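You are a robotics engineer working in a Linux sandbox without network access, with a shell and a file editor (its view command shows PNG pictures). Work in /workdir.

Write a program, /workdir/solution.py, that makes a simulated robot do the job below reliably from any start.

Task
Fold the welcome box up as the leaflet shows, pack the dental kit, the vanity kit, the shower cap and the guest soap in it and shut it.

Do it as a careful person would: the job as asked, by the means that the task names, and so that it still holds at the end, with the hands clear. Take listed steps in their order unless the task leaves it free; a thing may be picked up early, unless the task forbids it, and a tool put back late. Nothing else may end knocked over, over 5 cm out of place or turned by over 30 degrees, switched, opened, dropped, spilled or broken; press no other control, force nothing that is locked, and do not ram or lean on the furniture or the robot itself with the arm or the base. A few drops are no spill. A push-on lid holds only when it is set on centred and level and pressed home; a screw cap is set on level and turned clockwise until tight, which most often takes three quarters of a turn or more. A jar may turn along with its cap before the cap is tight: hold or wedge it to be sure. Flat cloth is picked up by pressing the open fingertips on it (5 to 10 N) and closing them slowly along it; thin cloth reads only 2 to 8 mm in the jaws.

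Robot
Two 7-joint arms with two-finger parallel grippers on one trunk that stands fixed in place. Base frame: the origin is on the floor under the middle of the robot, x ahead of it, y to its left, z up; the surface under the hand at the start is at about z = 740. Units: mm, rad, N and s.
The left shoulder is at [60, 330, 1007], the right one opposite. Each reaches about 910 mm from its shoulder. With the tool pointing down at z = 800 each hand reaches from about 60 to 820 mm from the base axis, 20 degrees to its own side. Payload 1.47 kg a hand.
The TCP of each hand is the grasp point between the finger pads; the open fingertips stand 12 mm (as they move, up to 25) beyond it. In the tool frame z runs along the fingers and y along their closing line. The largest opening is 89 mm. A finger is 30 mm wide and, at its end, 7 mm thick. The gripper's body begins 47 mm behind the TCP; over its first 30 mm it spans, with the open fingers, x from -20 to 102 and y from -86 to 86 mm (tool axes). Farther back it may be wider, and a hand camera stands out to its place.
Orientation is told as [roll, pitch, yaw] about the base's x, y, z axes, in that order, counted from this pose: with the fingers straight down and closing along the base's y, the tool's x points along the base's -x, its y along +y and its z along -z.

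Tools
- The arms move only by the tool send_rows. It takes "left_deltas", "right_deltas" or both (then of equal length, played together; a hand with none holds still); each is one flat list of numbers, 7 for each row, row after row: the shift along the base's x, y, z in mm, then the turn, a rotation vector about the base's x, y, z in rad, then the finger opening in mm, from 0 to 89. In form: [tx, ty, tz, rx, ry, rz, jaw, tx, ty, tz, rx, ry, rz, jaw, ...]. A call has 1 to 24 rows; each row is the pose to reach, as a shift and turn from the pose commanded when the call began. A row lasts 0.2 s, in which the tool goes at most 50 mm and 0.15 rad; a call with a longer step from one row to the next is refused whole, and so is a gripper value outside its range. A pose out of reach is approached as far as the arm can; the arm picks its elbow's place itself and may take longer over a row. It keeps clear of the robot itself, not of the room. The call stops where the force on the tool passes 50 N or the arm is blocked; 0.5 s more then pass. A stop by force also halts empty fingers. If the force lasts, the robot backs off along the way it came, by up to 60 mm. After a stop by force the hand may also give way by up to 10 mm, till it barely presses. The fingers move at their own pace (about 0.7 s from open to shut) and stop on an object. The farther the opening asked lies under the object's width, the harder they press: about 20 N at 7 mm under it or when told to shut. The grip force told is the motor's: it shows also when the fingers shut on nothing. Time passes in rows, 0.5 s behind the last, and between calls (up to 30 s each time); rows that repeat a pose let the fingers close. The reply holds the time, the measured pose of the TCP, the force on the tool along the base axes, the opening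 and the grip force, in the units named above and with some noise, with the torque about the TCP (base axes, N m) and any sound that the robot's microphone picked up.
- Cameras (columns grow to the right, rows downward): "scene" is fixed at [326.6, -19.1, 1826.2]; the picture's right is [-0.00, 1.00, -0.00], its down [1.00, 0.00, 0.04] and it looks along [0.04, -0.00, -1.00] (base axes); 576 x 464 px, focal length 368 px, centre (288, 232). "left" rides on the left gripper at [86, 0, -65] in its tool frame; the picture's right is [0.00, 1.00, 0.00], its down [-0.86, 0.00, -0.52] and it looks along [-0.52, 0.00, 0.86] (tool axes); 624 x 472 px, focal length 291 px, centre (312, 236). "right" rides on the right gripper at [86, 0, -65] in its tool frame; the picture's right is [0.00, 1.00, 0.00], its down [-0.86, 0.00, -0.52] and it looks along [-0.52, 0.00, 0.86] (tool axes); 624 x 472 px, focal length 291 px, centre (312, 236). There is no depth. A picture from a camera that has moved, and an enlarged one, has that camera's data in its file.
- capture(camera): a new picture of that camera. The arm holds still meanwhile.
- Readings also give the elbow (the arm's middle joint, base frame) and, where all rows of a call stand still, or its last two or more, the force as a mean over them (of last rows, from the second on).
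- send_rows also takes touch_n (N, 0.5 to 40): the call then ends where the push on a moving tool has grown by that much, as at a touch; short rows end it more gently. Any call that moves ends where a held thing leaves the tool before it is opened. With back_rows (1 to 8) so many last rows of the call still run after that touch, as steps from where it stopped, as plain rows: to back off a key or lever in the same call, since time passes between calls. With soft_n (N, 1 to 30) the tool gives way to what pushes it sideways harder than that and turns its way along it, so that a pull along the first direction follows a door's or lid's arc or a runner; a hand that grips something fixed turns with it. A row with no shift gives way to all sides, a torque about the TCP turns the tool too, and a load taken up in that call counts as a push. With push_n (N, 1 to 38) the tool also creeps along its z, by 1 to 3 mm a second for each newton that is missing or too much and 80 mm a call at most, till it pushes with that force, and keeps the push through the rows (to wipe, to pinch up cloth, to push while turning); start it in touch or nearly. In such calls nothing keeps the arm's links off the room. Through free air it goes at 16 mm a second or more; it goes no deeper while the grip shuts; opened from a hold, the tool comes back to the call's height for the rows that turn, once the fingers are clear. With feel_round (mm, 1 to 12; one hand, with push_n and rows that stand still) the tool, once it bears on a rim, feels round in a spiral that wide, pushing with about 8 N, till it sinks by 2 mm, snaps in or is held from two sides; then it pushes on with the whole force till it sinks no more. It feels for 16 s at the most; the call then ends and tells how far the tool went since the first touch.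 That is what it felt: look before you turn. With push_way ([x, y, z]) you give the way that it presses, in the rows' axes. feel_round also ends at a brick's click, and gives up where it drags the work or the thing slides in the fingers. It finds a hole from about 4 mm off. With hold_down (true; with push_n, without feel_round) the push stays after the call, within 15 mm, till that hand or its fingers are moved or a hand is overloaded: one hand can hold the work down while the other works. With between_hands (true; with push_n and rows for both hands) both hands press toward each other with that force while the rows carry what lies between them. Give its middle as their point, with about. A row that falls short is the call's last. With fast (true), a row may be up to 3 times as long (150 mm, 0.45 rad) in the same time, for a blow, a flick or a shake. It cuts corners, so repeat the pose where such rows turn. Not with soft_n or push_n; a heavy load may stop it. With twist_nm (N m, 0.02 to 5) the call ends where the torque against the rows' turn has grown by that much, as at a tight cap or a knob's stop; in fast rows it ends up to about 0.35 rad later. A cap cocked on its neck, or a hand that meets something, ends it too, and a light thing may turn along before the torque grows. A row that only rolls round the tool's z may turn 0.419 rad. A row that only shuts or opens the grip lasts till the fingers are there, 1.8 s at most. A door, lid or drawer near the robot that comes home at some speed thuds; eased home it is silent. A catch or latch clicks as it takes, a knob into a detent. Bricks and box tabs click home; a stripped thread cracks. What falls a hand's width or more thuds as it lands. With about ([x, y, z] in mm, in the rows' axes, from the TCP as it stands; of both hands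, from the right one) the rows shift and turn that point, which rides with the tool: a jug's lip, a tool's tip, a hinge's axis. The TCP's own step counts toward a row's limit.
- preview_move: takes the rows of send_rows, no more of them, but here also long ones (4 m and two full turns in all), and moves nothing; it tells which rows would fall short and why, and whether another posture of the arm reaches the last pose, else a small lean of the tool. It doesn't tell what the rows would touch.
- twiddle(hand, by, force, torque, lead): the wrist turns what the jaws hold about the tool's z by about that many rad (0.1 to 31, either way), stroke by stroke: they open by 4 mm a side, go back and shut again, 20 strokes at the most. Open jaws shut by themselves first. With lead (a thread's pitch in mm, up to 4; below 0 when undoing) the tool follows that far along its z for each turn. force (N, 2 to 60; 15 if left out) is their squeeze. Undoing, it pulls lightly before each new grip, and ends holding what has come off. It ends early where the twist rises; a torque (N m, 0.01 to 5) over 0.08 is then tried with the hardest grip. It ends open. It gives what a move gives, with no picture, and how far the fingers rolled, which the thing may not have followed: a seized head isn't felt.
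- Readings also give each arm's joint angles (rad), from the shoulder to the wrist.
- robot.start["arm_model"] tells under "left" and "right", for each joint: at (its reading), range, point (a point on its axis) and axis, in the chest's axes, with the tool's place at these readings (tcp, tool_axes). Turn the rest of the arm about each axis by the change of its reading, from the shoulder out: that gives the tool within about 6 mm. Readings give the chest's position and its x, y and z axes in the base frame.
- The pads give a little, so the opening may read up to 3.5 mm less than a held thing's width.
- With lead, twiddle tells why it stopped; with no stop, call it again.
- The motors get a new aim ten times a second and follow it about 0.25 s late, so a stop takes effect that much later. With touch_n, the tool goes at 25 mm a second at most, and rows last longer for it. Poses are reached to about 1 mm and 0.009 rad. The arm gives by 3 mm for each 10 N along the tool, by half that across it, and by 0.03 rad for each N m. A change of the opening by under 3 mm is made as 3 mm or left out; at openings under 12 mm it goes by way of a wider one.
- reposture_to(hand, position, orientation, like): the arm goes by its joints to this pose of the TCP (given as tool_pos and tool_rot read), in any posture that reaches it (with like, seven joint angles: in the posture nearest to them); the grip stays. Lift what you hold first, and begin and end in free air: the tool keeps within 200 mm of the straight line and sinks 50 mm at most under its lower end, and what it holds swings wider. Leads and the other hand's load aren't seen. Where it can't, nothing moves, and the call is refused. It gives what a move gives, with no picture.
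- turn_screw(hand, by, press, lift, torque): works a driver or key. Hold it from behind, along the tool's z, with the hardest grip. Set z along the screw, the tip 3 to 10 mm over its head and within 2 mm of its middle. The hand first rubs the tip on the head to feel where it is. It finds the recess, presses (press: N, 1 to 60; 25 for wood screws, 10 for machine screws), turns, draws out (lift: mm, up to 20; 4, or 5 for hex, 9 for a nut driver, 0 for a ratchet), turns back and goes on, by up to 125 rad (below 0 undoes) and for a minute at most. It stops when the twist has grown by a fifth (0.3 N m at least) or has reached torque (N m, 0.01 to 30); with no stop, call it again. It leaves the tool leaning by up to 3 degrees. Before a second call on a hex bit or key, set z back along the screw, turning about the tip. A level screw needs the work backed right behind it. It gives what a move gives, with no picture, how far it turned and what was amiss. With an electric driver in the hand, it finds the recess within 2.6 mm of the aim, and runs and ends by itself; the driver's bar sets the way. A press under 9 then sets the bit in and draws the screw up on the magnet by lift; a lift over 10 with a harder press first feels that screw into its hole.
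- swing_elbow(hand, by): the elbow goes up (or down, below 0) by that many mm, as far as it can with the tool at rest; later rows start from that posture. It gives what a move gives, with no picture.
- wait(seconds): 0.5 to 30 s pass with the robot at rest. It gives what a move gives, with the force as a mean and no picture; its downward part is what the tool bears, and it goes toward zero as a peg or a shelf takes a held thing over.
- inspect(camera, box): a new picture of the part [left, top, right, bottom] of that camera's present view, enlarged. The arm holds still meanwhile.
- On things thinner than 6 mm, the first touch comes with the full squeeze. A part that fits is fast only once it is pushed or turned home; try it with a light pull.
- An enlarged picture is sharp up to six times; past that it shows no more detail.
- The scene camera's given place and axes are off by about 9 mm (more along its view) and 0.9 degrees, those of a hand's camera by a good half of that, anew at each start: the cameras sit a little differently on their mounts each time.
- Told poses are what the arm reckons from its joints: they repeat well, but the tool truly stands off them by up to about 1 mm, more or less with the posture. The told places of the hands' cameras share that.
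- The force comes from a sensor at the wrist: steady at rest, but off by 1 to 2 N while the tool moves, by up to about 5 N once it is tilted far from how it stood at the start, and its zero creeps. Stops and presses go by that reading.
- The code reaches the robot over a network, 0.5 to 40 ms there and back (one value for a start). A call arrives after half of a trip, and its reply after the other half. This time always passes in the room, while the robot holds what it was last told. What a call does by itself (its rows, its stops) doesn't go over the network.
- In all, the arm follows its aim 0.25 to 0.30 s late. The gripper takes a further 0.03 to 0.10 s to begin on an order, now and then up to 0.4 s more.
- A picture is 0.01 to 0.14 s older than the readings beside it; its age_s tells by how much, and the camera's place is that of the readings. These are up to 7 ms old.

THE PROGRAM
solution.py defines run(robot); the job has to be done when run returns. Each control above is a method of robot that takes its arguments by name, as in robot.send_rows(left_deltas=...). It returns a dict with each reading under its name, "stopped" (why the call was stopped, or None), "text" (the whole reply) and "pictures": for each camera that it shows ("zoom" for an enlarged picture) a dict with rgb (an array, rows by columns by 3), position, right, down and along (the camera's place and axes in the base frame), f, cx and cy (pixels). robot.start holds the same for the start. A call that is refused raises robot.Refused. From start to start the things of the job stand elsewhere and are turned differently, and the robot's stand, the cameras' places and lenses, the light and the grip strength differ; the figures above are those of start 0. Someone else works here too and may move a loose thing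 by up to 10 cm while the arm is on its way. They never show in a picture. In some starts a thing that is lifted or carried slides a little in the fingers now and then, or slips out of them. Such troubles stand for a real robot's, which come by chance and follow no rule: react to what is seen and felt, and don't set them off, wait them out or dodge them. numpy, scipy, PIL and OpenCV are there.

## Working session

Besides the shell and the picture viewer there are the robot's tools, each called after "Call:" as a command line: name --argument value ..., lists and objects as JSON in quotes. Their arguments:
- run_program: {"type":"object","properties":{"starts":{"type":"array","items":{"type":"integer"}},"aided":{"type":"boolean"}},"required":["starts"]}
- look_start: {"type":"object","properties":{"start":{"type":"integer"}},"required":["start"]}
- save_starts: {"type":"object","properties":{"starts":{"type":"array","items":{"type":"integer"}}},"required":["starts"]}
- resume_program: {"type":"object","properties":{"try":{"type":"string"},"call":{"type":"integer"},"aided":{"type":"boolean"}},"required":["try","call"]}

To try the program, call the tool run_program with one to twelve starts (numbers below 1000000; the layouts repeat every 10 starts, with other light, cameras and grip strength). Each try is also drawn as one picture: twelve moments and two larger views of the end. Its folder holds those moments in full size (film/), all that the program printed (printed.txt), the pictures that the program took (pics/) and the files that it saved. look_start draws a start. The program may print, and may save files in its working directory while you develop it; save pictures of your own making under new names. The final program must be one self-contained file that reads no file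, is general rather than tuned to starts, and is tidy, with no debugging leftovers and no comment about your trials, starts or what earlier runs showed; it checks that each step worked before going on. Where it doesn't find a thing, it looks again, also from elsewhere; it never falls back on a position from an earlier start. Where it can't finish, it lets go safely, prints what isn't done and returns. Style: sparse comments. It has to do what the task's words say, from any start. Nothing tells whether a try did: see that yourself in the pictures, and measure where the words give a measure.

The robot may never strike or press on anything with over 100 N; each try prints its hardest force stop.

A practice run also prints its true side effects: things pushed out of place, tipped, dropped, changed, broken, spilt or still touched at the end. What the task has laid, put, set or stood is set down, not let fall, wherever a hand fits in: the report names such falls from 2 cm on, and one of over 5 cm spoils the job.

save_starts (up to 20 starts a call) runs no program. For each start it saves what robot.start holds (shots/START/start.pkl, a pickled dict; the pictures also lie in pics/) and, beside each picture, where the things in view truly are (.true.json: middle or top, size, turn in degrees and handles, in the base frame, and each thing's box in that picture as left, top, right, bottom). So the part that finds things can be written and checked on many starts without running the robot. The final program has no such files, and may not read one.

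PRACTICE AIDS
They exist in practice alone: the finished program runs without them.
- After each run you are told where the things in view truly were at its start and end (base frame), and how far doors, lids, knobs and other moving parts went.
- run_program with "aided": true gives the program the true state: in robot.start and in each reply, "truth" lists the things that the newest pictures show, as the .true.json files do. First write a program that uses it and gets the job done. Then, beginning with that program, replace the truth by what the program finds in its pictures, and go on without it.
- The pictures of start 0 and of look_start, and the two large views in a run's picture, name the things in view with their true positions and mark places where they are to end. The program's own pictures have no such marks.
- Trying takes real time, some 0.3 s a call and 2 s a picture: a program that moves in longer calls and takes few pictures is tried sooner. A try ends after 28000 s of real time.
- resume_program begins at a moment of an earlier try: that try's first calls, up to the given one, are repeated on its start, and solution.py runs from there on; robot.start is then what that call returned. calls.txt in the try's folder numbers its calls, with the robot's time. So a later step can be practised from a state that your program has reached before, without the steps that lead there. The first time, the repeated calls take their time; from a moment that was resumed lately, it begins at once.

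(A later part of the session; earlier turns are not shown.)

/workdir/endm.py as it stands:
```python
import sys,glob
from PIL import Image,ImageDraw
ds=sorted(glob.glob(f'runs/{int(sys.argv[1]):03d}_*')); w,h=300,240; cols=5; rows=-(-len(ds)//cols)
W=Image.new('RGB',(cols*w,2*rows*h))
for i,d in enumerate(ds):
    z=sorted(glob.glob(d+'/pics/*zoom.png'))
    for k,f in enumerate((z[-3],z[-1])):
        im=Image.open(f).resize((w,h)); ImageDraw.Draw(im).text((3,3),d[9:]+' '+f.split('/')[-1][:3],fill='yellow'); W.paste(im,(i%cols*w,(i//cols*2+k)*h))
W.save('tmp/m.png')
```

Call:
run_program --starts '[130,131,132,133,134,135,136,137,138,139]'

```text
start 130: the program ran to its end; ended at 577 s after 364 calls; force stops 0; side effects: none; picture: runs/090_start130/film.png
truly, at the start (base frame, mm): welcome box middle [432.0, -39.0, 741.0], turned -81.0 degrees; dental kit middle [541.0, -299.0, 749.0], turned 64.0 degrees; welcome box inside top [433.0, -39.0, 742.0], turned -81.0 degrees; vanity kit middle [386.0, -393.0, 749.0], turned -180.0 degrees; shower cap middle [618.0, 246.0, 749.0], turned 68.0 degrees; guest soap middle [347.0, 252.0, 749.0], turned 49.0 degrees; welcome box right side middle [450.0, -160.0, 741.0], turned to 0.0 degrees (shut 90.0, open 0.0); welcome box left side middle [414.0, 82.0, 741.0], turned to 0.0 degrees (shut 90.0, open 0.0); welcome box right back ear middle [544.0, -146.0, 741.0], turned to 0.0 degrees (shut 90.0, open 0.0); welcome box left back ear middle [508.0, 95.0, 741.0], turned to 0.0 degrees (shut 90.0, open 0.0); welcome box right front ear middle [354.0, -174.0, 741.0], turned to -0.0 degrees (shut 90.0, open 0.0); welcome box left front ear middle [318.0, 67.0, 741.0], turned to -0.0 degrees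 (shut 90.0, open 0.0); welcome box left lid wing middle [604.0, 100.0, 741.0], turned to 0.0 degrees (shut 90.0, open 0.0); welcome box right lid wing middle [637.0, -122.0, 741.0], turned to 0.0 degrees (shut 90.0, open 0.0); welcome box back wall middle [526.0, -25.0, 741.0], turned to -0.0 degrees (shut 90.0, open 0.0); welcome box front wall middle [337.0, -53.0, 741.0], turned to -0.0 degrees (shut 90.0, open 0.0)
truly, at the end (base frame, mm): welcome box middle [433.0, 0.0, 741.0], turned -90.0 degrees; welcome box right lid wing middle [435.0, -92.0, 772.0], turned to 91.2 degrees (shut 90.0, open 0.0); welcome box left lid wing middle [435.0, 92.0, 772.0], turned to 94.2 degrees (shut 90.0, open 0.0); welcome box right side middle [432.0, -96.0, 767.0], turned to 89.4 degrees (shut 90.0, open 0.0); welcome box left side middle [433.0, 96.0, 767.0], turned to 91.1 degrees (shut 90.0, open 0.0); welcome box lid middle [438.0, 0.0, 792.0], turned to 93.0 degrees (shut 90.0, open 0.0); welcome box back wall middle [503.0, 0.0, 767.0], turned to 87.7 degrees (shut 90.0, open 0.0); welcome box wall top middle [365.0, 1.0, 793.0], turned to 91.9 degrees (shut 90.0, open 0.0); welcome box lid flap middle [371.0, 1.0, 769.0], turned to 86.9 degrees (shut 90.0, open 0.0); welcome box inner wall middle [368.0, 1.0, 767.0], turned to 87.3 degrees (shut 90.0, open 0.0); welcome box front wall middle [363.0, 1.0, 767.0], turned to 89.5 degrees (shut 90.0, open 0.0)
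truly, parts that move: welcome box right side turns from 90 (shut) to 0 (open) degrees: 0 at the start, 0 to 143.1 on the way, 89.4 at the end; welcome box left side turns from 90 (shut) to 0 (open) degrees: 0 at the start, 0 to 144.1 on the way, 91.1 at the end; welcome box right back ear turns from 90 (shut) to 0 (open) degrees: 0 at the start, -11.1 to 159 on the way, 89.5 at the end; welcome box left back ear turns from 90 (shut) to 0 (open) degrees: 0 at the start, -13.1 to 159 on the way, 89.5 at the end; welcome box right front ear turns from 90 (shut) to 0 (open) degrees: -0 at the start, -11.1 to 159.8 on the way, 89.6 at the end; welcome box left front ear turns from 90 (shut) to 0 (open) degrees: -0 at the start, -13.2 to 158 on the way, 89.6 at the end; welcome box left lid wing turns from 90 (shut) to 0 (open) degrees: 0 at the start, 0 to 152.3 on the way, 94.2 at the end; welcome box right lid wing turns from 90 (shut) to 0 (open) degrees: 0 at the start, -5.5 to 155.7 on the way, 91.2 at the end
Trying to make room: the grip was lost.
The box is folded, packed and shut.

start 131: the program ran to its end; ended at 619 s after 375 calls; force stops 0; side effects: none; picture: runs/090_start131/film.png
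truly, at the start (base frame, mm): welcome box middle [532.0, -37.0, 741.0], turned -99.0 degrees; dental kit middle [653.0, -294.0, 749.0], turned -50.0 degrees; welcome box inside top [533.0, -37.0, 742.0], turned -99.0 degrees; vanity kit middle [532.0, -319.0, 749.0], turned 63.0 degrees; shower cap middle [671.0, 207.0, 749.0], turned -153.0 degrees; guest soap middle [515.0, 182.0, 749.0], turned 1.0 degrees; welcome box left front ear middle [455.0, 98.0, 741.0], turned to -0.0 degrees (shut 90.0, open 0.0); welcome box right back ear middle [608.0, -171.0, 741.0], turned to 0.0 degrees (shut 90.0, open 0.0); welcome box left side middle [551.0, 84.0, 741.0], turned to 0.0 degrees (shut 90.0, open 0.0); welcome box right side middle [514.0, -157.0, 741.0], turned to 0.0 degrees (shut 90.0, open 0.0); welcome box right lid wing middle [704.0, -177.0, 741.0], turned to 0.0 degrees (shut 90.0, open 0.0); welcome box wall top middle [410.0, -18.0, 741.0], turned to -0.0 degrees (shut 90.0, open 0.0); welcome box front wall middle [438.0, -22.0, 741.0], turned to -0.0 degrees (shut 90.0, open 0.0); welcome box inner wall middle [382.0, -14.0, 741.0], turned to -0.0 degrees (shut 90.0, open 0.0); welcome box right front ear middle [418.0, -142.0, 741.0], turned to -0.0 degrees (shut 90.0, open 0.0); welcome box left back ear middle [645.0, 69.0, 741.0], turned to 0.0 degrees (shut 90.0, open 0.0)
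truly, at the end (base frame, mm): welcome box middle [450.0, 7.0, 741.0], turned -84.0 degrees; welcome box left lid wing middle [443.0, 97.0, 772.0], turned to 94.1 degrees (shut 90.0, open 0.0); welcome box left side middle [440.0, 102.0, 767.0], turned to 89.3 degrees (shut 90.0, open 0.0); welcome box right lid wing middle [461.0, -84.0, 772.0], turned to 93.4 degrees (shut 90.0, open 0.0); welcome box right side middle [459.0, -89.0, 767.0], turned to 89.3 degrees (shut 90.0, open 0.0); welcome box left back ear middle [510.0, 82.0, 767.0], turned to 89.5 degrees (shut 90.0, open 0.0); welcome box lid middle [455.0, 7.0, 792.0], turned to 93.0 degrees (shut 90.0, open 0.0); welcome box back wall middle [520.0, 14.0, 767.0], turned to 87.7 degrees (shut 90.0, open 0.0); welcome box wall top middle [382.0, 0.0, 793.0], turned to 86.6 degrees (shut 90.0, open 0.0); welcome box lid flap middle [389.0, 0.0, 769.0], turned to 86.9 degrees (shut 90.0, open 0.0); welcome box inner wall middle [385.0, 0.0, 768.0], turned to 92.6 degrees (shut 90.0, open 0.0); welcome box front wall middle [380.0, -1.0, 767.0], turned to 89.5 degrees (shut 90.0, open 0.0)
truly, parts that move: welcome box left front ear turns from 90 (shut) to 0 (open) degrees: -0 at the start, -7.9 to 158.6 on the way, 89.6 at the end; welcome box right back ear turns from 90 (shut) to 0 (open) degrees: 0 at the start, -6 to 161 on the way, 89.5 at the end; welcome box left side turns from 90 (shut) to 0 (open) degrees: 0 at the start, 0 to 141.5 on the way, 89.3 at the end; welcome box right side turns from 90 (shut) to 0 (open) degrees: 0 at the start, 0 to 140.6 on the way, 89.3 at the end; welcome box right lid wing turns from 90 (shut) to 0 (open) degrees: 0 at the start, -3.3 to 158.1 on the way, 93.4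 at the end; welcome box wall top turns from 90 (shut) to 0 (open) degrees: -0 at the start, -0 to 91.9 on the way, 86.6 at the end; welcome box front wall turns from 90 (shut) to 0 (open) degrees: -0 at the start, -0 to 90.6 on the way, 89.5 at the end; welcome box inner wall turns from 90 (shut) to 0 (open) degrees: -0 at the start, -0 to 106.9 on the way, 92.6 at the end
Trying to survey the table: the hand cameras' pictures of the blank disagree.
The box is folded, packed and shut.

start 132: the program ran to its end; ended at 555 s after 337 calls; force stops 0; side effects: none; picture: runs/090_start132/film.png
truly, at the start (base frame, mm): welcome box middle [588.0, 59.0, 741.0], turned -149.0 degrees; dental kit middle [590.0, -317.0, 749.0], turned -55.0 degrees; welcome box inside top [588.0, 58.0, 742.0], turned -149.0 degrees; vanity kit middle [416.0, -156.0, 749.0], turned -4.0 degrees; shower cap middle [693.0, 366.0, 749.0], turned 111.0 degrees; guest soap middle [580.0, 298.0, 749.0], turned -32.0 degrees; welcome box right lid wing middle [591.0, -163.0, 741.0], turned to 0.0 degrees (shut 90.0, open 0.0); welcome box right back ear middle [533.0, -85.0, 741.0], turned to 0.0 degrees (shut 90.0, open 0.0); welcome box inner wall middle [509.0, 189.0, 741.0], turned to -0.0 degrees (shut 90.0, open 0.0); welcome box wall top middle [523.0, 165.0, 741.0], turned to -0.0 degrees (shut 90.0, open 0.0); welcome box front wall middle [538.0, 141.0, 741.0], turned to -0.0 degrees (shut 90.0, open 0.0); welcome box right side middle [484.0, -4.0, 741.0], turned to 0.0 degrees (shut 90.0, open 0.0); welcome box lid middle [685.0, -101.0, 741.0], turned to 0.0 degrees (shut 90.0, open 0.0); welcome box back wall middle [638.0, -23.0, 741.0], turned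 to -0.0 degrees (shut 90.0, open 0.0); welcome box left front ear middle [642.0, 205.0, 741.0], turned to -0.0 degrees (shut 90.0, open 0.0); welcome box right front ear middle [434.0, 79.0, 741.0], turned to -0.0 degrees (shut 90.0, open 0.0)
truly, at the end (base frame, mm): welcome box middle [452.0, -2.0, 741.0], turned -89.0 degrees; welcome box inside top [454.0, -2.0, 742.0], turned -89.0 degrees; welcome box right side middle [454.0, -99.0, 767.0], turned to 89.5 degrees (shut 90.0, open 0.0); welcome box right lid wing middle [457.0, -94.0, 771.0], turned to 92.9 degrees (shut 90.0, open 0.0); welcome box left lid wing middle [454.0, 89.0, 771.0], turned to 94.4 degrees (shut 90.0, open 0.0); welcome box left side middle [451.0, 93.0, 767.0], turned to 91.4 degrees (shut 90.0, open 0.0); welcome box lid middle [458.0, -2.0, 791.0], turned to 94.2 degrees (shut 90.0, open 0.0); welcome box wall top middle [385.0, -4.0, 793.0], turned to 89.6 degrees (shut 90.0, open 0.0); welcome box back wall middle [523.0, -1.0, 767.0], turned to 87.8 degrees (shut 90.0, open 0.0); welcome box lid flap middle [391.0, -3.0, 766.0], turned to 85.7 degrees (shut 90.0, open 0.0); welcome box inner wall middle [388.0, -4.0, 767.0], turned to 89.6 degrees (shut 90.0, open 0.0); welcome box front wall middle [383.0, -4.0, 767.0], turned to 89.5 degrees (shut 90.0, open 0.0)
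truly, parts that move: welcome box right lid wing turns from 90 (shut) to 0 (open) degrees: 0 at the start, -6 to 157.2 on the way, 92.9 at the end; welcome box right back ear turns from 90 (shut) to 0 (open) degrees: 0 at the start, -9.5 to 157 on the way, 89.5 at the end; welcome box inner wall turns from 90 (shut) to 0 (open) degrees: -0 at the start, -0 to 106.2 on the way, 89.6 at the end; welcome box wall top turns from 90 (shut) to 0 (open) degrees: -0 at the start, -0 to 103.2 on the way, 89.6 at the end; welcome box front wall turns from 90 (shut) to 0 (open) degrees: -0 at the start, -0 to 90.6 on the way, 89.5 at the end; welcome box right side turns from 90 (shut) to 0 (open) degrees: 0 at the start, 0 to 142.4 on the way, 89.5 at the end; welcome box lid turns from 90 (shut) to 0 (open) degrees: 0 at the start, -1.2 to 94.2 on the way, 94.2 at the end; welcome box back wall turns from 90 (shut) to 0 (open) degrees: -0 at the start, -2.8 to 90.5 on the way, 87.8 at the end
The box is folded, packed and shut.

start 133: the program ran to its end; ended at 607 s after 386 calls; force stops 0; side effects: none; picture: runs/090_start133/film.png
truly, at the start (base frame, mm): welcome box middle [527.0, -48.0, 741.0], turned -83.0 degrees; dental kit middle [467.0, -350.0, 749.0], turned -90.0 degrees; welcome box inside top [528.0, -48.0, 742.0], turned -83.0 degrees; vanity kit middle [619.0, -374.0, 749.0], turned -93.0 degrees; shower cap middle [488.0, 225.0, 749.0], turned 31.0 degrees; guest soap middle [665.0, 168.0, 749.0], turned -113.0 degrees; welcome box left front ear middle [417.0, 62.0, 741.0], turned to -0.0 degrees (shut 90.0, open 0.0); welcome box left side middle [513.0, 73.0, 741.0], turned to 0.0 degrees (shut 90.0, open 0.0);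 welcome box right front ear middle [445.0, -180.0, 741.0], turned to -0.0 degrees (shut 90.0, open 0.0); welcome box right side middle [541.0, -169.0, 741.0], turned to 0.0 degrees (shut 90.0, open 0.0); welcome box left back ear middle [607.0, 84.0, 741.0], turned to 0.0 degrees (shut 90.0, open 0.0); welcome box front wall middle [432.0, -59.0, 741.0], turned to -0.0 degrees (shut 90.0, open 0.0); welcome box wall top middle [404.0, -62.0, 741.0], turned to -0.0 degrees (shut 90.0, open 0.0); welcome box inner wall middle [376.0, -66.0, 741.0], turned to -0.0 degrees (shut 90.0, open 0.0); welcome box right back ear middle [636.0, -158.0, 741.0], turned to 0.0 degrees (shut 90.0, open 0.0); welcome box back wall middle [622.0, -37.0, 741.0], turned to -0.0 degrees (shut 90.0, open 0.0)
truly, at the end (base frame, mm): welcome box left lid wing middle [457.0, 91.0, 772.0], turned to 94.2 degrees (shut 90.0, open 0.0); welcome box right lid wing middle [457.0, -92.0, 772.0], turned to 93.0 degrees (shut 90.0, open 0.0); welcome box left side middle [454.0, 95.0, 767.0], turned to 91.4 degrees (shut 90.0, open 0.0); welcome box right side middle [454.0, -96.0, 767.0], turned to 89.3 degrees (shut 90.0, open 0.0); welcome box lid middle [460.0, 0.0, 792.0], turned to 92.9 degrees (shut 90.0, open 0.0); welcome box wall top middle [387.0, 0.0, 793.0], turned to 90.1 degrees (shut 90.0, open 0.0); welcome box back wall middle [525.0, 0.0, 767.0], turned to 87.7 degrees (shut 90.0, open 0.0); welcome box lid flap middle [393.0, 0.0, 770.0], turned to 87.0 degrees (shut 90.0, open 0.0); welcome box inner wall middle [390.0, 0.0, 767.0], turned to 89.1 degrees (shut 90.0, open 0.0); welcome box front wall middle [385.0, 0.0, 767.0], turned to 89.5 degrees (shut 90.0, open 0.0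)
truly, parts that move: welcome box left front ear turns from 90 (shut) to 0 (open) degrees: -0 at the start, -8.6 to 158.8 on the way, 89.6 at the end; welcome box left side turns from 90 (shut) to 0 (open) degrees: 0 at the start, 0 to 141.9 on the way, 91.4 at the end; welcome box right front ear turns from 90 (shut) to 0 (open) degrees: -0 at the start, -7.5 to 158.8 on the way, 89.6 at the end; welcome box right side turns from 90 (shut) to 0 (open) degrees: 0 at the start, 0 to 141.1 on the way, 89.3 at the end; welcome box left back ear turns from 90 (shut) to 0 (open) degrees: 0 at the start, -8.5 to 159.2 on the way, 89.6 at the end; welcome box front wall turns from 90 (shut) to 0 (open) degrees: -0 at the start, -0 to 90.6 on the way, 89.5 at the end; welcome box wall top turns from 90 (shut) to 0 (open) degrees: -0 at the start, -0.1 to 99.9 on the way, 90.1 at the end; welcome box inner wall turns from 90 (shut) to 0 (open) degrees: -0 at the start, -0 to 105.8 on the way, 89.1 at the end
Trying to survey the table: a move ended early (right hand out of reach, approached as far as the arm can).
Drawing back the right hand: a move ended early (right hand out of reach, approached as far as the arm can).
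Drawing back the right hand: a move ended early (right hand out of reach, approached as far as the arm can).
Drawing back the right hand: a move ended early (right hand out of reach, approached as far as the arm can).
Drawing back the right hand: a move ended early (right hand out of reach, approached as far as the arm can).
Trying to pack the shower cap: the grip was lost.
The box is folded, packed and shut.

start 134: the program ran to its end; ended at 567 s after 346 calls; force stops 0; side effects: none; picture: runs/090_start134/film.png
truly, at the start (base frame, mm): welcome box middle [511.0, -1.0, 741.0], turned -123.0 degrees; dental kit middle [603.0, -432.0, 749.0], turned 5.0 degrees; welcome box inside top [512.0, -2.0, 742.0], turned -123.0 degrees; vanity kit middle [442.0, -257.0, 749.0], turned -66.0 degrees; shower cap middle [447.0, 244.0, 749.0], turned -160.0 degrees; guest soap middle [655.0, 248.0, 749.0], turned -12.0 degrees; welcome box right lid wing middle [609.0, -200.0, 741.0], turned to 0.0 degrees (shut 90.0, open 0.0); welcome box left front ear middle [498.0, 153.0, 741.0], turned to -0.0 degrees (shut 90.0, open 0.0); welcome box inner wall middle [384.0, 82.0, 741.0], turned to -0.0 degrees (shut 90.0, open 0.0); welcome box wall top middle [408.0, 67.0, 741.0], turned to -0.0 degrees (shut 90.0, open 0.0); welcome box front wall middle [431.0, 51.0, 741.0], turned to -0.0 degrees (shut 90.0, open 0.0); welcome box right back ear middle [524.0, -155.0, 741.0], turned to 0.0 degrees (shut 90.0, open 0.0); welcome box left side middle [578.0, 101.0, 741.0], turned to 0.0 degrees (shut 90.0, open 0.0); welcome box lid middle [668.0, -104.0, 741.0], turned to 0.0 degrees (shut 90.0, open 0.0); welcome box lid flap middle [742.0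, -153.0, 741.0], turned to 0.0 degrees (shut 90.0, open 0.0); welcome box right side middle [444.0, -103.0, 741.0], turned to 0.0 degrees (shut 90.0, open 0.0)
truly, at the end (base frame, mm): welcome box middle [434.0, 0.0, 741.0], turned -90.0 degrees; welcome box left lid wing middle [437.0, 91.0, 772.0], turned to 94.7 degrees (shut 90.0, open 0.0); welcome box right lid wing middle [436.0, -90.0, 772.0], turned to 96.4 degrees (shut 90.0, open 0.0); welcome box right side middle [434.0, -96.0, 767.0], turned to 89.3 degrees (shut 90.0, open 0.0); welcome box left side middle [435.0, 95.0, 767.0], turned to 91.3 degrees (shut 90.0, open 0.0); welcome box lid middle [440.0, 0.0, 792.0], turned to 92.9 degrees (shut 90.0, open 0.0); welcome box back wall middle [505.0, -1.0, 767.0], turned to 87.7 degrees (shut 90.0, open 0.0); welcome box wall top middle [367.0, 0.0, 793.0], turned to 89.4 degrees (shut 90.0, open 0.0); welcome box lid flap middle [373.0, 0.0, 769.0], turned to 87.0 degrees (shut 90.0, open 0.0); welcome box inner wall middle [370.0, 0.0, 767.0], turned to 89.8 degrees (shut 90.0, open 0.0); welcome box front wall middle [364.0, 0.0, 767.0], turned to 89.5 degrees (shut 90.0, open 0.0)
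truly, parts that move: welcome box right lid wing turns from 90 (shut) to 0 (open) degrees: 0 at the start, -6 to 162.6 on the way, 96.4 at the end; welcome box left front ear turns from 90 (shut) to 0 (open) degrees: -0 at the start, -12.8 to 160.4 on the way, 89.6 at the end; welcome box inner wall turns from 90 (shut) to 0 (open) degrees: -0 at the start, -0 to 105.4 on the way, 89.8 at the end; welcome box wall top turns from 90 (shut) to 0 (open) degrees: -0 at the start, -0 to 99.8 on the way, 89.4 at the end; welcome box front wall turns from 90 (shut) to 0 (open) degrees: -0 at the start, -0 to 90.7 on the way, 89.5 at the end; welcome box right back ear turns from 90 (shut) to 0 (open) degrees: 0 at the start, -9.2 to 159.9 on the way, 89.5 at the end; welcome box left side turns from 90 (shut) to 0 (open) degrees: 0 at the start, 0 to 144 on the way, 91.3 at the end; welcome box lid turns from 90 (shut) to 0 (open) degrees: 0 at the start, -1.1 to 92.9 on the way, 92.9 at the end
The box is folded, packed and shut.

start 135: the program ran to its end; ended at 632 s after 376 calls; force stops 0; side effects: none; picture: runs/090_start135/film.png
truly, at the start (base frame, mm): welcome box middle [653.0, 84.0, 741.0], turned 71.0 degrees; dental kit middle [479.0, -176.0, 749.0], turned -160.0 degrees; welcome box inside top [652.0, 84.0, 742.0], turned 71.0 degrees; vanity kit middle [625.0, -197.0, 749.0], turned -35.0 degrees; shower cap middle [620.0, 325.0, 749.0], turned 107.0 degrees; guest soap middle [487.0, 339.0, 749.0], turned -20.0 degrees; welcome box lid flap middle [392.0, 172.0, 741.0], turned to 0.0 degrees (shut 90.0, open 0.0); welcome box lid middle [475.0, 144.0, 741.0], turned to 0.0 degrees (shut 90.0, open 0.0); welcome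 box right lid wing middle [508.0, 252.0, 741.0], turned to 0.0 degrees (shut 90.0, open 0.0); welcome box left lid wing middle [436.0, 39.0, 741.0], turned to 0.0 degrees (shut 90.0, open 0.0); welcome box back wall middle [563.0, 115.0, 741.0], turned to -0.0 degrees (shut 90.0, open 0.0); welcome box right back ear middle [602.0, 230.0, 741.0], turned to 0.0 degrees (shut 90.0, open 0.0); welcome box left back ear middle [524.0, -1.0, 741.0], turned to 0.0 degrees (shut 90.0, open 0.0); welcome box left side middle [614.0, -32.0, 741.0], turned to 0.0 degrees (shut 90.0, open 0.0); welcome box right side middle [692.0, 200.0, 741.0], turned to 0.0 degrees (shut 90.0, open 0.0); welcome box left front ear middle [706.0, -62.0, 741.0], turned to -0.0 degrees (shut 90.0, open 0.0)
truly, at the end (base frame, mm): welcome box middle [453.0, 5.0, 741.0], turned -86.0 degrees; welcome box left lid wing middle [450.0, 96.0, 772.0], turned to 94.4 degrees (shut 90.0, open 0.0); welcome box left side middle [447.0, 100.0, 767.0], turned to 91.2 degrees (shut 90.0, open 0.0); welcome box right lid wing middle [461.0, -86.0, 772.0], turned to 92.6 degrees (shut 90.0, open 0.0); welcome box right side middle [459.0, -91.0, 767.0], turned to 89.3 degrees (shut 90.0, open 0.0); welcome box lid middle [459.0, 6.0, 792.0], turned to 92.8 degrees (shut 90.0, open 0.0); welcome box back wall middle [524.0, 10.0, 767.0], turned to 87.7 degrees (shut 90.0, open 0.0); welcome box wall top middle [386.0, 1.0, 793.0], turned to 88.9 degrees (shut 90.0, open 0.0); welcome box lid flap middle [392.0, 1.0, 770.0], turned to 87.1 degrees (shut 90.0, open 0.0); welcome box inner wall middle [389.0, 1.0, 768.0], turned to 90.4 degrees (shut 90.0, open 0.0); welcome box front wall middle [383.0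, 1.0, 767.0], turned to 89.5 degrees (shut 90.0, open 0.0)
truly, parts that move: welcome box lid flap turns from 90 (shut) to 0 (open) degrees: 0 at the start, 0 to 109.7 on the way, 87.1 at the end; welcome box lid turns from 90 (shut) to 0 (open) degrees: 0 at the start, -1.2 to 92.8 on the way, 92.8 at the end; welcome box right lid wing turns from 90 (shut) to 0 (open) degrees: 0 at the start, -5.5 to 156.8 on the way, 92.6 at the end; welcome box left lid wing turns from 90 (shut) to 0 (open) degrees: 0 at the start, 0 to 153.6 on the way, 94.4 at the end; welcome box back wall turns from 90 (shut) to 0 (open) degrees: -0 at the start, -2.7 to 90.5 on the way, 87.7 at the end; welcome box right back ear turns from 90 (shut) to 0 (open) degrees: 0 at the start, -7.5 to 158.5 on the way, 89.5 at the end; welcome box left back ear turns from 90 (shut) to 0 (open) degrees: 0 at the start, -12.9 to 156.6 on the way, 89.5 at the end; welcome box left side turns from 90 (shut) to 0 (open) degrees: 0 at the start, 0 to 144 on the way, 91.2 at the end
The box is folded, packed and shut.

start 136: the program ran to its end; ended at 566 s after 340 calls; force stops 0; side effects: none; picture: runs/090_start136/film.png
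truly, at the start (base frame, mm): welcome box middle [551.0, -107.0, 741.0], turned -103.0 degrees; dental kit middle [571.0, -400.0, 749.0], turned -74.0 degrees; welcome box inside top [552.0, -108.0, 742.0], turned -103.0 degrees; vanity kit middle [697.0, -367.0, 749.0], turned 63.0 degrees; shower cap middle [611.0, 118.0, 749.0], turned -25.0 degrees; guest soap middle [524.0, 218.0, 749.0], turned 151.0 degrees; welcome box left front ear middle [484.0, 33.0, 741.0], turned to -0.0 degrees (shut 90.0, open 0.0); welcome box left side middle [579.0, 12.0, 741.0], turned to 0.0 degrees (shut 90.0, open 0.0); welcome box wall top middle [430.0, -80.0, 741.0], turned to -0.0 degrees (shut 90.0, open 0.0); welcome box inner wall middle [403.0, -74.0, 741.0], turned to -0.0 degrees (shut 90.0, open 0.0); welcome box front wall middle [458.0, -86.0, 741.0], turned to -0.0 degrees (shut 90.0, open 0.0); welcome box right front ear middle [430.0, -205.0, 741.0], turned to -0.0 degrees (shut 90.0, open 0.0); welcome box right side middle [524.0, -226.0, 741.0], turned to 0.0 degrees (shut 90.0, open 0.0); welcome box left back ear middle [671.0, -10.0, 741.0], turned to 0.0 degrees (shut 90.0, open 0.0); welcome box right back ear middle [617.0, -247.0, 741.0], turned to 0.0 degrees (shut 90.0, open 0.0); welcome box back wall middle [645.0, -129.0, 741.0], turned to -0.0 degrees (shut 90.0, open 0.0)
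truly, at the end (base frame, mm): welcome box middle [455.0, 4.0, 741.0], turned -86.0 degrees; welcome box left lid wing middle [451.0, 95.0, 772.0], turned to 94.0 degrees (shut 90.0, open 0.0); welcome box left side middle [448.0, 99.0, 767.0], turned to 91.3 degrees (shut 90.0, open 0.0); welcome box right lid wing middle [464.0, -87.0, 772.0], turned to 92.5 degrees (shut 90.0, open 0.0); welcome box right side middle [462.0, -92.0, 767.0], turned to 89.4 degrees (shut 90.0, open 0.0); welcome box lid middle [460.0, 5.0, 792.0], turned to 93.5 degrees (shut 90.0, open 0.0); welcome box back wall middle [525.0, 9.0, 767.0], turned to 87.8 degrees (shut 90.0, open 0.0); welcome box wall top middle [387.0, -1.0, 793.0], turned to 88.3 degrees (shut 90.0, open 0.0); welcome box lid flap middle [394.0, 0.0, 768.0], turned to 86.4 degrees (shut 90.0, open 0.0); welcome box inner wall middle [390.0, -1.0, 768.0], turned to 90.9 degrees (shut 90.0, open 0.0); welcome box front wall middle [385.0, -1.0, 767.0], turned to 89.5 degrees (shut 90.0, open 0.0)
truly, parts that move: welcome box left front ear turns from 90 (shut) to 0 (open) degrees: -0 at the start, -6.5 to 159.3 on the way, 89.6 at the end; welcome box left side turns from 90 (shut) to 0 (open) degrees: 0 at the start, 0 to 140.9 on the way, 91.3 at the end; welcome box wall top turns from 90 (shut) to 0 (open) degrees: -0 at the start, -0 to 99.9 on the way, 88.3 at the end; welcome box inner wall turns from 90 (shut) to 0 (open) degrees: -0 at the start, -0 to 106.1 on the way, 90.9 at the end; welcome box front wall turns from 90 (shut) to 0 (open) degrees: -0 at the start, -0 to 90.6 on the way, 89.5 at the end; welcome box right front ear turns from 90 (shut) to 0 (open) degrees: -0 at the start, -5.9 to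 157.7 on the way, 89.6 at the end; welcome box right side turns from 90 (shut) to 0 (open) degrees: 0 at the start, 0 to 140.5 on the way, 89.4 at the end; welcome box left back ear turns from 90 (shut) to 0 (open) degrees: 0 at the start, -6.5 to 160.2 on the way, 89.5 at the end
The box is folded, packed and shut.

start 137: the program ran to its end; ended at 611 s after 378 calls; force stops 0; side effects: none; picture: runs/090_start137/film.png
truly, at the start (base frame, mm): welcome box middle [519.0, -65.0, 741.0], turned -74.0 degrees; dental kit middle [482.0, -303.0, 749.0], turned -175.0 degrees; welcome box inside top [520.0, -65.0, 742.0], turned -74.0 degrees; vanity kit middle [671.0, -302.0, 749.0], turned 21.0 degrees; shower cap middle [512.0, 167.0, 749.0], turned 72.0 degrees; guest soap middle [423.0, 315.0, 749.0], turned 120.0 degrees; welcome box right front ear middle [460.0, -209.0, 741.0], turned to -0.0 degrees (shut 90.0, open 0.0); welcome box wall top middle [400.0, -99.0, 741.0], turned to -0.0 degrees (shut 90.0, open 0.0); welcome box inner wall middle [373.0, -107.0, 741.0], turned to -0.0 degrees (shut 90.0, open 0.0); welcome box front wall middle [427.0, -91.0, 741.0], turned to -0.0 degrees (shut 90.0, open 0.0); welcome box left side middle [485.0, 52.0, 741.0], turned to 0.0 degrees (shut 90.0, open 0.0); welcome box right side middle [553.0, -182.0, 741.0], turned to 0.0 degrees (shut 90.0, open 0.0); welcome box left front ear middle [393.0, 25.0, 741.0], turned to -0.0 degrees (shut 90.0, open 0.0); welcome box left back ear middle [577.0, 78.0, 741.0], turned to 0.0 degrees (shut 90.0, open 0.0); welcome box right back ear middle [644.0, -156.0, 741.0], turned to 0.0 degrees (shut 90.0, open 0.0); welcome box back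 wall middle [611.0, -38.0, 741.0], turned to -0.0 degrees (shut 90.0, open 0.0)
truly, at the end (base frame, mm): welcome box middle [455.0, -2.0, 741.0], turned -90.0 degrees; welcome box right lid wing middle [458.0, -93.0, 772.0], turned to 94.6 degrees (shut 90.0, open 0.0); welcome box right side middle [456.0, -98.0, 767.0], turned to 89.4 degrees (shut 90.0, open 0.0); welcome box left lid wing middle [457.0, 89.0, 772.0], turned to 94.1 degrees (shut 90.0, open 0.0); welcome box left side middle [455.0, 93.0, 767.0], turned to 91.4 degrees (shut 90.0, open 0.0); welcome box lid middle [461.0, -2.0, 792.0], turned to 93.3 degrees (shut 90.0, open 0.0); welcome box wall top middle [387.0, -2.0, 793.0], turned to 88.4 degrees (shut 90.0, open 0.0); welcome box back wall middle [526.0, -2.0, 767.0], turned to 87.8 degrees (shut 90.0, open 0.0); welcome box lid flap middle [394.0, -2.0, 769.0], turned to 86.6 degrees (shut 90.0, open 0.0); welcome box inner wall middle [390.0, -2.0, 768.0], turned to 90.8 degrees (shut 90.0, open 0.0); welcome box front wall middle [385.0, -2.0, 767.0], turned to 89.5 degrees (shut 90.0, open 0.0)
truly, parts that move: welcome box right front ear turns from 90 (shut) to 0 (open) degrees: -0 at the start, -8.1 to 158.3 on the way, 89.6 at the end; welcome box wall top turns from 90 (shut) to 0 (open) degrees: -0 at the start, -0.1 to 99.4 on the way, 88.4 at the end; welcome box inner wall turns from 90 (shut) to 0 (open) degrees: -0 at the start, -0 to 107 on the way, 90.8 at the end; welcome box front wall turns from 90 (shut) to 0 (open) degrees: -0 at the start, -0 to 90.6 on the way, 89.5 at the end; welcome box left side turns from 90 (shut) to 0 (open) degrees: 0 at the start, 0 to 140.3 on the way, 91.4 at the end; welcome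 box right side turns from 90 (shut) to 0 (open) degrees: 0 at the start, 0 to 141.6 on the way, 89.4 at the end; welcome box left front ear turns from 90 (shut) to 0 (open) degrees: -0 at the start, -5.5 to 159.8 on the way, 89.6 at the end; welcome box left back ear turns from 90 (shut) to 0 (open) degrees: 0 at the start, -5.5 to 159.5 on the way, 89.6 at the end
Trying to fold in the ears: the box's floor was not felt.
Trying to fold in the ears: an ear is not folded in.
Trying to pack the vanity kit: the grip was lost.
The box is folded, packed and shut.

start 138: the program ran to its end; ended at 557 s after 337 calls; force stops 0; side effects: none; picture: runs/090_start138/film.png
truly, at the start (base frame, mm): welcome box middle [559.0, 17.0, 741.0], turned -61.0 degrees; dental kit middle [500.0, -188.0, 751.0], turned -123.0 degrees; welcome box inside top [560.0, 17.0, 742.0], turned -61.0 degrees; vanity kit middle [747.0, -275.0, 749.0], turned -32.0 degrees; shower cap middle [613.0, 306.0, 749.0], turned 28.0 degrees; guest soap middle [539.0, 389.0, 749.0], turned -73.0 degrees; welcome box inner wall middle [426.0, -58.0, 741.0], turned to 0.0 degrees (shut 90.0, open 0.0); welcome box left side middle [499.0, 123.0, 741.0], turned to -0.0 degrees (shut 90.0, open 0.0); welcome box left front ear middle [415.0, 76.0, 741.0], turned to -0.0 degrees (shut 90.0, open 0.0); welcome box wall top middle [451.0, -44.0, 741.0], turned to 0.0 degrees (shut 90.0, open 0.0); welcome box front wall middle [476.0, -30.0, 741.0], turned to -0.0 degrees (shut 90.0, open 0.0); welcome box left back ear middle [583.0, 169.0, 741.0], turned to 0.0 degrees (shut 90.0, open 0.0); welcome box right front ear middle [534.0, -137.0, 741.0], turned to -0.0 degrees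 (shut 90.0, open 0.0); welcome box left lid wing middle [671.0, 208.0, 741.0], turned to 0.0 degrees (shut 90.0, open 0.0); welcome box right side middle [619.0, -90.0, 741.0], turned to -0.0 degrees (shut 90.0, open 0.0); welcome box back wall middle [643.0, 63.0, 741.0], turned to -0.0 degrees (shut 90.0, open 0.0)
truly, at the end (base frame, mm): welcome box middle [452.0, -2.0, 741.0], turned -91.0 degrees; welcome box right lid wing middle [453.0, -93.0, 772.0], turned to 94.5 degrees (shut 90.0, open 0.0); welcome box right side middle [451.0, -98.0, 767.0], turned to 89.4 degrees (shut 90.0, open 0.0); welcome box left lid wing middle [456.0, 89.0, 772.0], turned to 94.1 degrees (shut 90.0, open 0.0); welcome box left side middle [453.0, 94.0, 767.0], turned to 90.9 degrees (shut 90.0, open 0.0); welcome box lid middle [458.0, -2.0, 792.0], turned to 93.4 degrees (shut 90.0, open 0.0); welcome box back wall middle [523.0, -2.0, 767.0], turned to 87.8 degrees (shut 90.0, open 0.0); welcome box wall top middle [385.0, -1.0, 793.0], turned to 89.0 degrees (shut 90.0, open 0.0); welcome box lid flap middle [391.0, -1.0, 768.0], turned to 86.4 degrees (shut 90.0, open 0.0); welcome box inner wall middle [387.0, -1.0, 767.0], turned to 90.2 degrees (shut 90.0, open 0.0); welcome box front wall middle [382.0, -1.0, 767.0], turned to 89.5 degrees (shut 90.0, open 0.0)
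truly, parts that move: welcome box inner wall turns from 90 (shut) to 0 (open) degrees: 0 at the start, 0 to 105.9 on the way, 90.2 at the end; welcome box left side turns from 90 (shut) to 0 (open) degrees: -0 at the start, -0 to 141.4 on the way, 90.9 at the end; welcome box left front ear turns from 90 (shut) to 0 (open) degrees: -0 at the start, -7.6 to 158.2 on the way, 89.6 at the end; welcome box wall top turns from 90 (shut) to 0 (open) degrees: 0 at the start, -0.1 to 99.3 on the way, 89 at the end; welcome box front wall turns from 90 (shut) to 0 (open) degrees: -0 at the start, -0 to 90.6 on the way, 89.5 at the end; welcome box left back ear turns from 90 (shut) to 0 (open) degrees: 0 at the start, -7.6 to 156.1 on the way, 89.5 at the end; welcome box right front ear turns from 90 (shut) to 0 (open) degrees: -0 at the start, -5.3 to 160 on the way, 89.6 at the end; welcome box left lid wing turns from 90 (shut) to 0 (open) degrees: 0 at the start, 0 to 152.9 on the way, 94.1 at the end
The box is folded, packed and shut.

start 139: the program ran to its end; ended at 518 s after 319 calls; force stops 0; side effects: none; picture: runs/090_start139/film.png
truly, at the start (base frame, mm): welcome box middle [545.0, 40.0, 741.0], turned -109.0 degrees; dental kit middle [618.0, -251.0, 749.0], turned 20.0 degrees; welcome box inside top [546.0, 39.0, 742.0], turned -109.0 degrees; vanity kit middle [433.0, -168.0, 749.0], turned -75.0 degrees; shower cap middle [459.0, 390.0, 749.0], turned -52.0 degrees; guest soap middle [541.0, 343.0, 749.0], turned -100.0 degrees; welcome box right side middle [506.0, -76.0, 741.0], turned to 0.0 degrees (shut 90.0, open 0.0); welcome box right front ear middle [414.0, -45.0, 741.0], turned to -0.0 degrees (shut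 90.0, open 0.0); welcome box right back ear middle [596.0, -106.0, 741.0], turned to 0.0 degrees (shut 90.0, open 0.0); welcome box front wall middle [454.0, 70.0, 741.0], turned to -0.0 degrees (shut 90.0, open 0.0); welcome box wall top middle [427.0, 79.0, 741.0], turned to -0.0 degrees (shut 90.0, open 0.0); welcome box inner wall middle [401.0, 88.0, 741.0], turned to -0.0 degrees (shut 90.0, open 0.0); welcome box back wall middle [635.0, 9.0, 741.0], turned to -0.0 degrees (shut 90.0, open 0.0); welcome box left front ear middle [492.0, 186.0, 741.0], turned to -0.0 degrees (shut 90.0, open 0.0); welcome box right lid wing middle [690.0, -128.0, 741.0], turned to 0.0 degrees (shut 90.0, open 0.0); welcome box lid middle [723.0, -20.0, 741.0], turned to 0.0 degrees (shut 90.0, open 0.0)
truly, at the end (base frame, mm): welcome box middle [453.0, 4.0, 741.0], turned -86.0 degrees; welcome box left lid wing middle [449.0, 95.0, 772.0], turned to 94.0 degrees (shut 90.0, open 0.0); welcome box left side middle [446.0, 99.0, 767.0], turned to 91.4 degrees (shut 90.0, open 0.0); welcome box right lid wing middle [461.0, -87.0, 772.0], turned to 93.3 degrees (shut 90.0, open 0.0); welcome box right side middle [459.0, -92.0, 767.0], turned to 89.3 degrees (shut 90.0, open 0.0); welcome box lid middle [458.0, 4.0, 792.0], turned to 93.0 degrees (shut 90.0, open 0.0); welcome box back wall middle [523.0, 9.0, 767.0], turned to 87.7 degrees (shut 90.0, open 0.0); welcome box wall top middle [385.0, -1.0, 793.0], turned to 90.7 degrees (shut 90.0, open 0.0); welcome box lid flap middle [392.0, 0.0, 769.0], turned to 86.8 degrees (shut 90.0, open 0.0); welcome box inner wall middle [388.0, -1.0, 767.0], turned to 88.5 degrees (shut 90.0, open 0.0); welcome box front wall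 middle [383.0, -1.0, 767.0], turned to 89.5 degrees (shut 90.0, open 0.0)
truly, parts that move: welcome box right side turns from 90 (shut) to 0 (open) degrees: 0 at the start, 0 to 142.1 on the way, 89.3 at the end; welcome box right front ear turns from 90 (shut) to 0 (open) degrees: -0 at the start, -9 to 157.1 on the way, 89.6 at the end; welcome box right back ear turns from 90 (shut) to 0 (open) degrees: 0 at the start, -9 to 157.8 on the way, 89.5 at the end; welcome box front wall turns from 90 (shut) to 0 (open) degrees: -0 at the start, -0 to 90.6 on the way, 89.5 at the end; welcome box wall top turns from 90 (shut) to 0 (open) degrees: -0 at the start, -0 to 103.1 on the way, 90.7 at the end; welcome box inner wall turns from 90 (shut) to 0 (open) degrees: -0 at the start, -0 to 104.7 on the way, 88.5 at the end; welcome box back wall turns from 90 (shut) to 0 (open) degrees: -0 at the start, -2.8 to 90.5 on the way, 87.7 at the end; welcome box left front ear turns from 90 (shut) to 0 (open) degrees: -0 at the start, -4.7 to 159.4 on the way, 89.6 at the end
The box is folded, packed and shut.
```

```bash
cd /workdir && cmp solution.py tmp/solution_090.py && echo same && python3 endm.py 90 && ls -la tmp/m.png && wc -l solution.py && ls
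```

```text
same
-rw-r--r-- 1 agent agent 1943623 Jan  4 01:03 tmp/m.png
1652 solution.py
__pycache__
build.py
endm.py
exp
fl.sh
kin.py
lg.sh
lint.py
mk.sh
mont.py
pics
pm.py
reach.py
runs
shots
sl.sh
solution.py
src
start0
t_cal.py
t_col.py
t_dent.py
t_edge.py
t_item.py
t_obs.py
t_obs2.py
t_obs3.py
t_res.py
tmp
tv.py
vis.py
```

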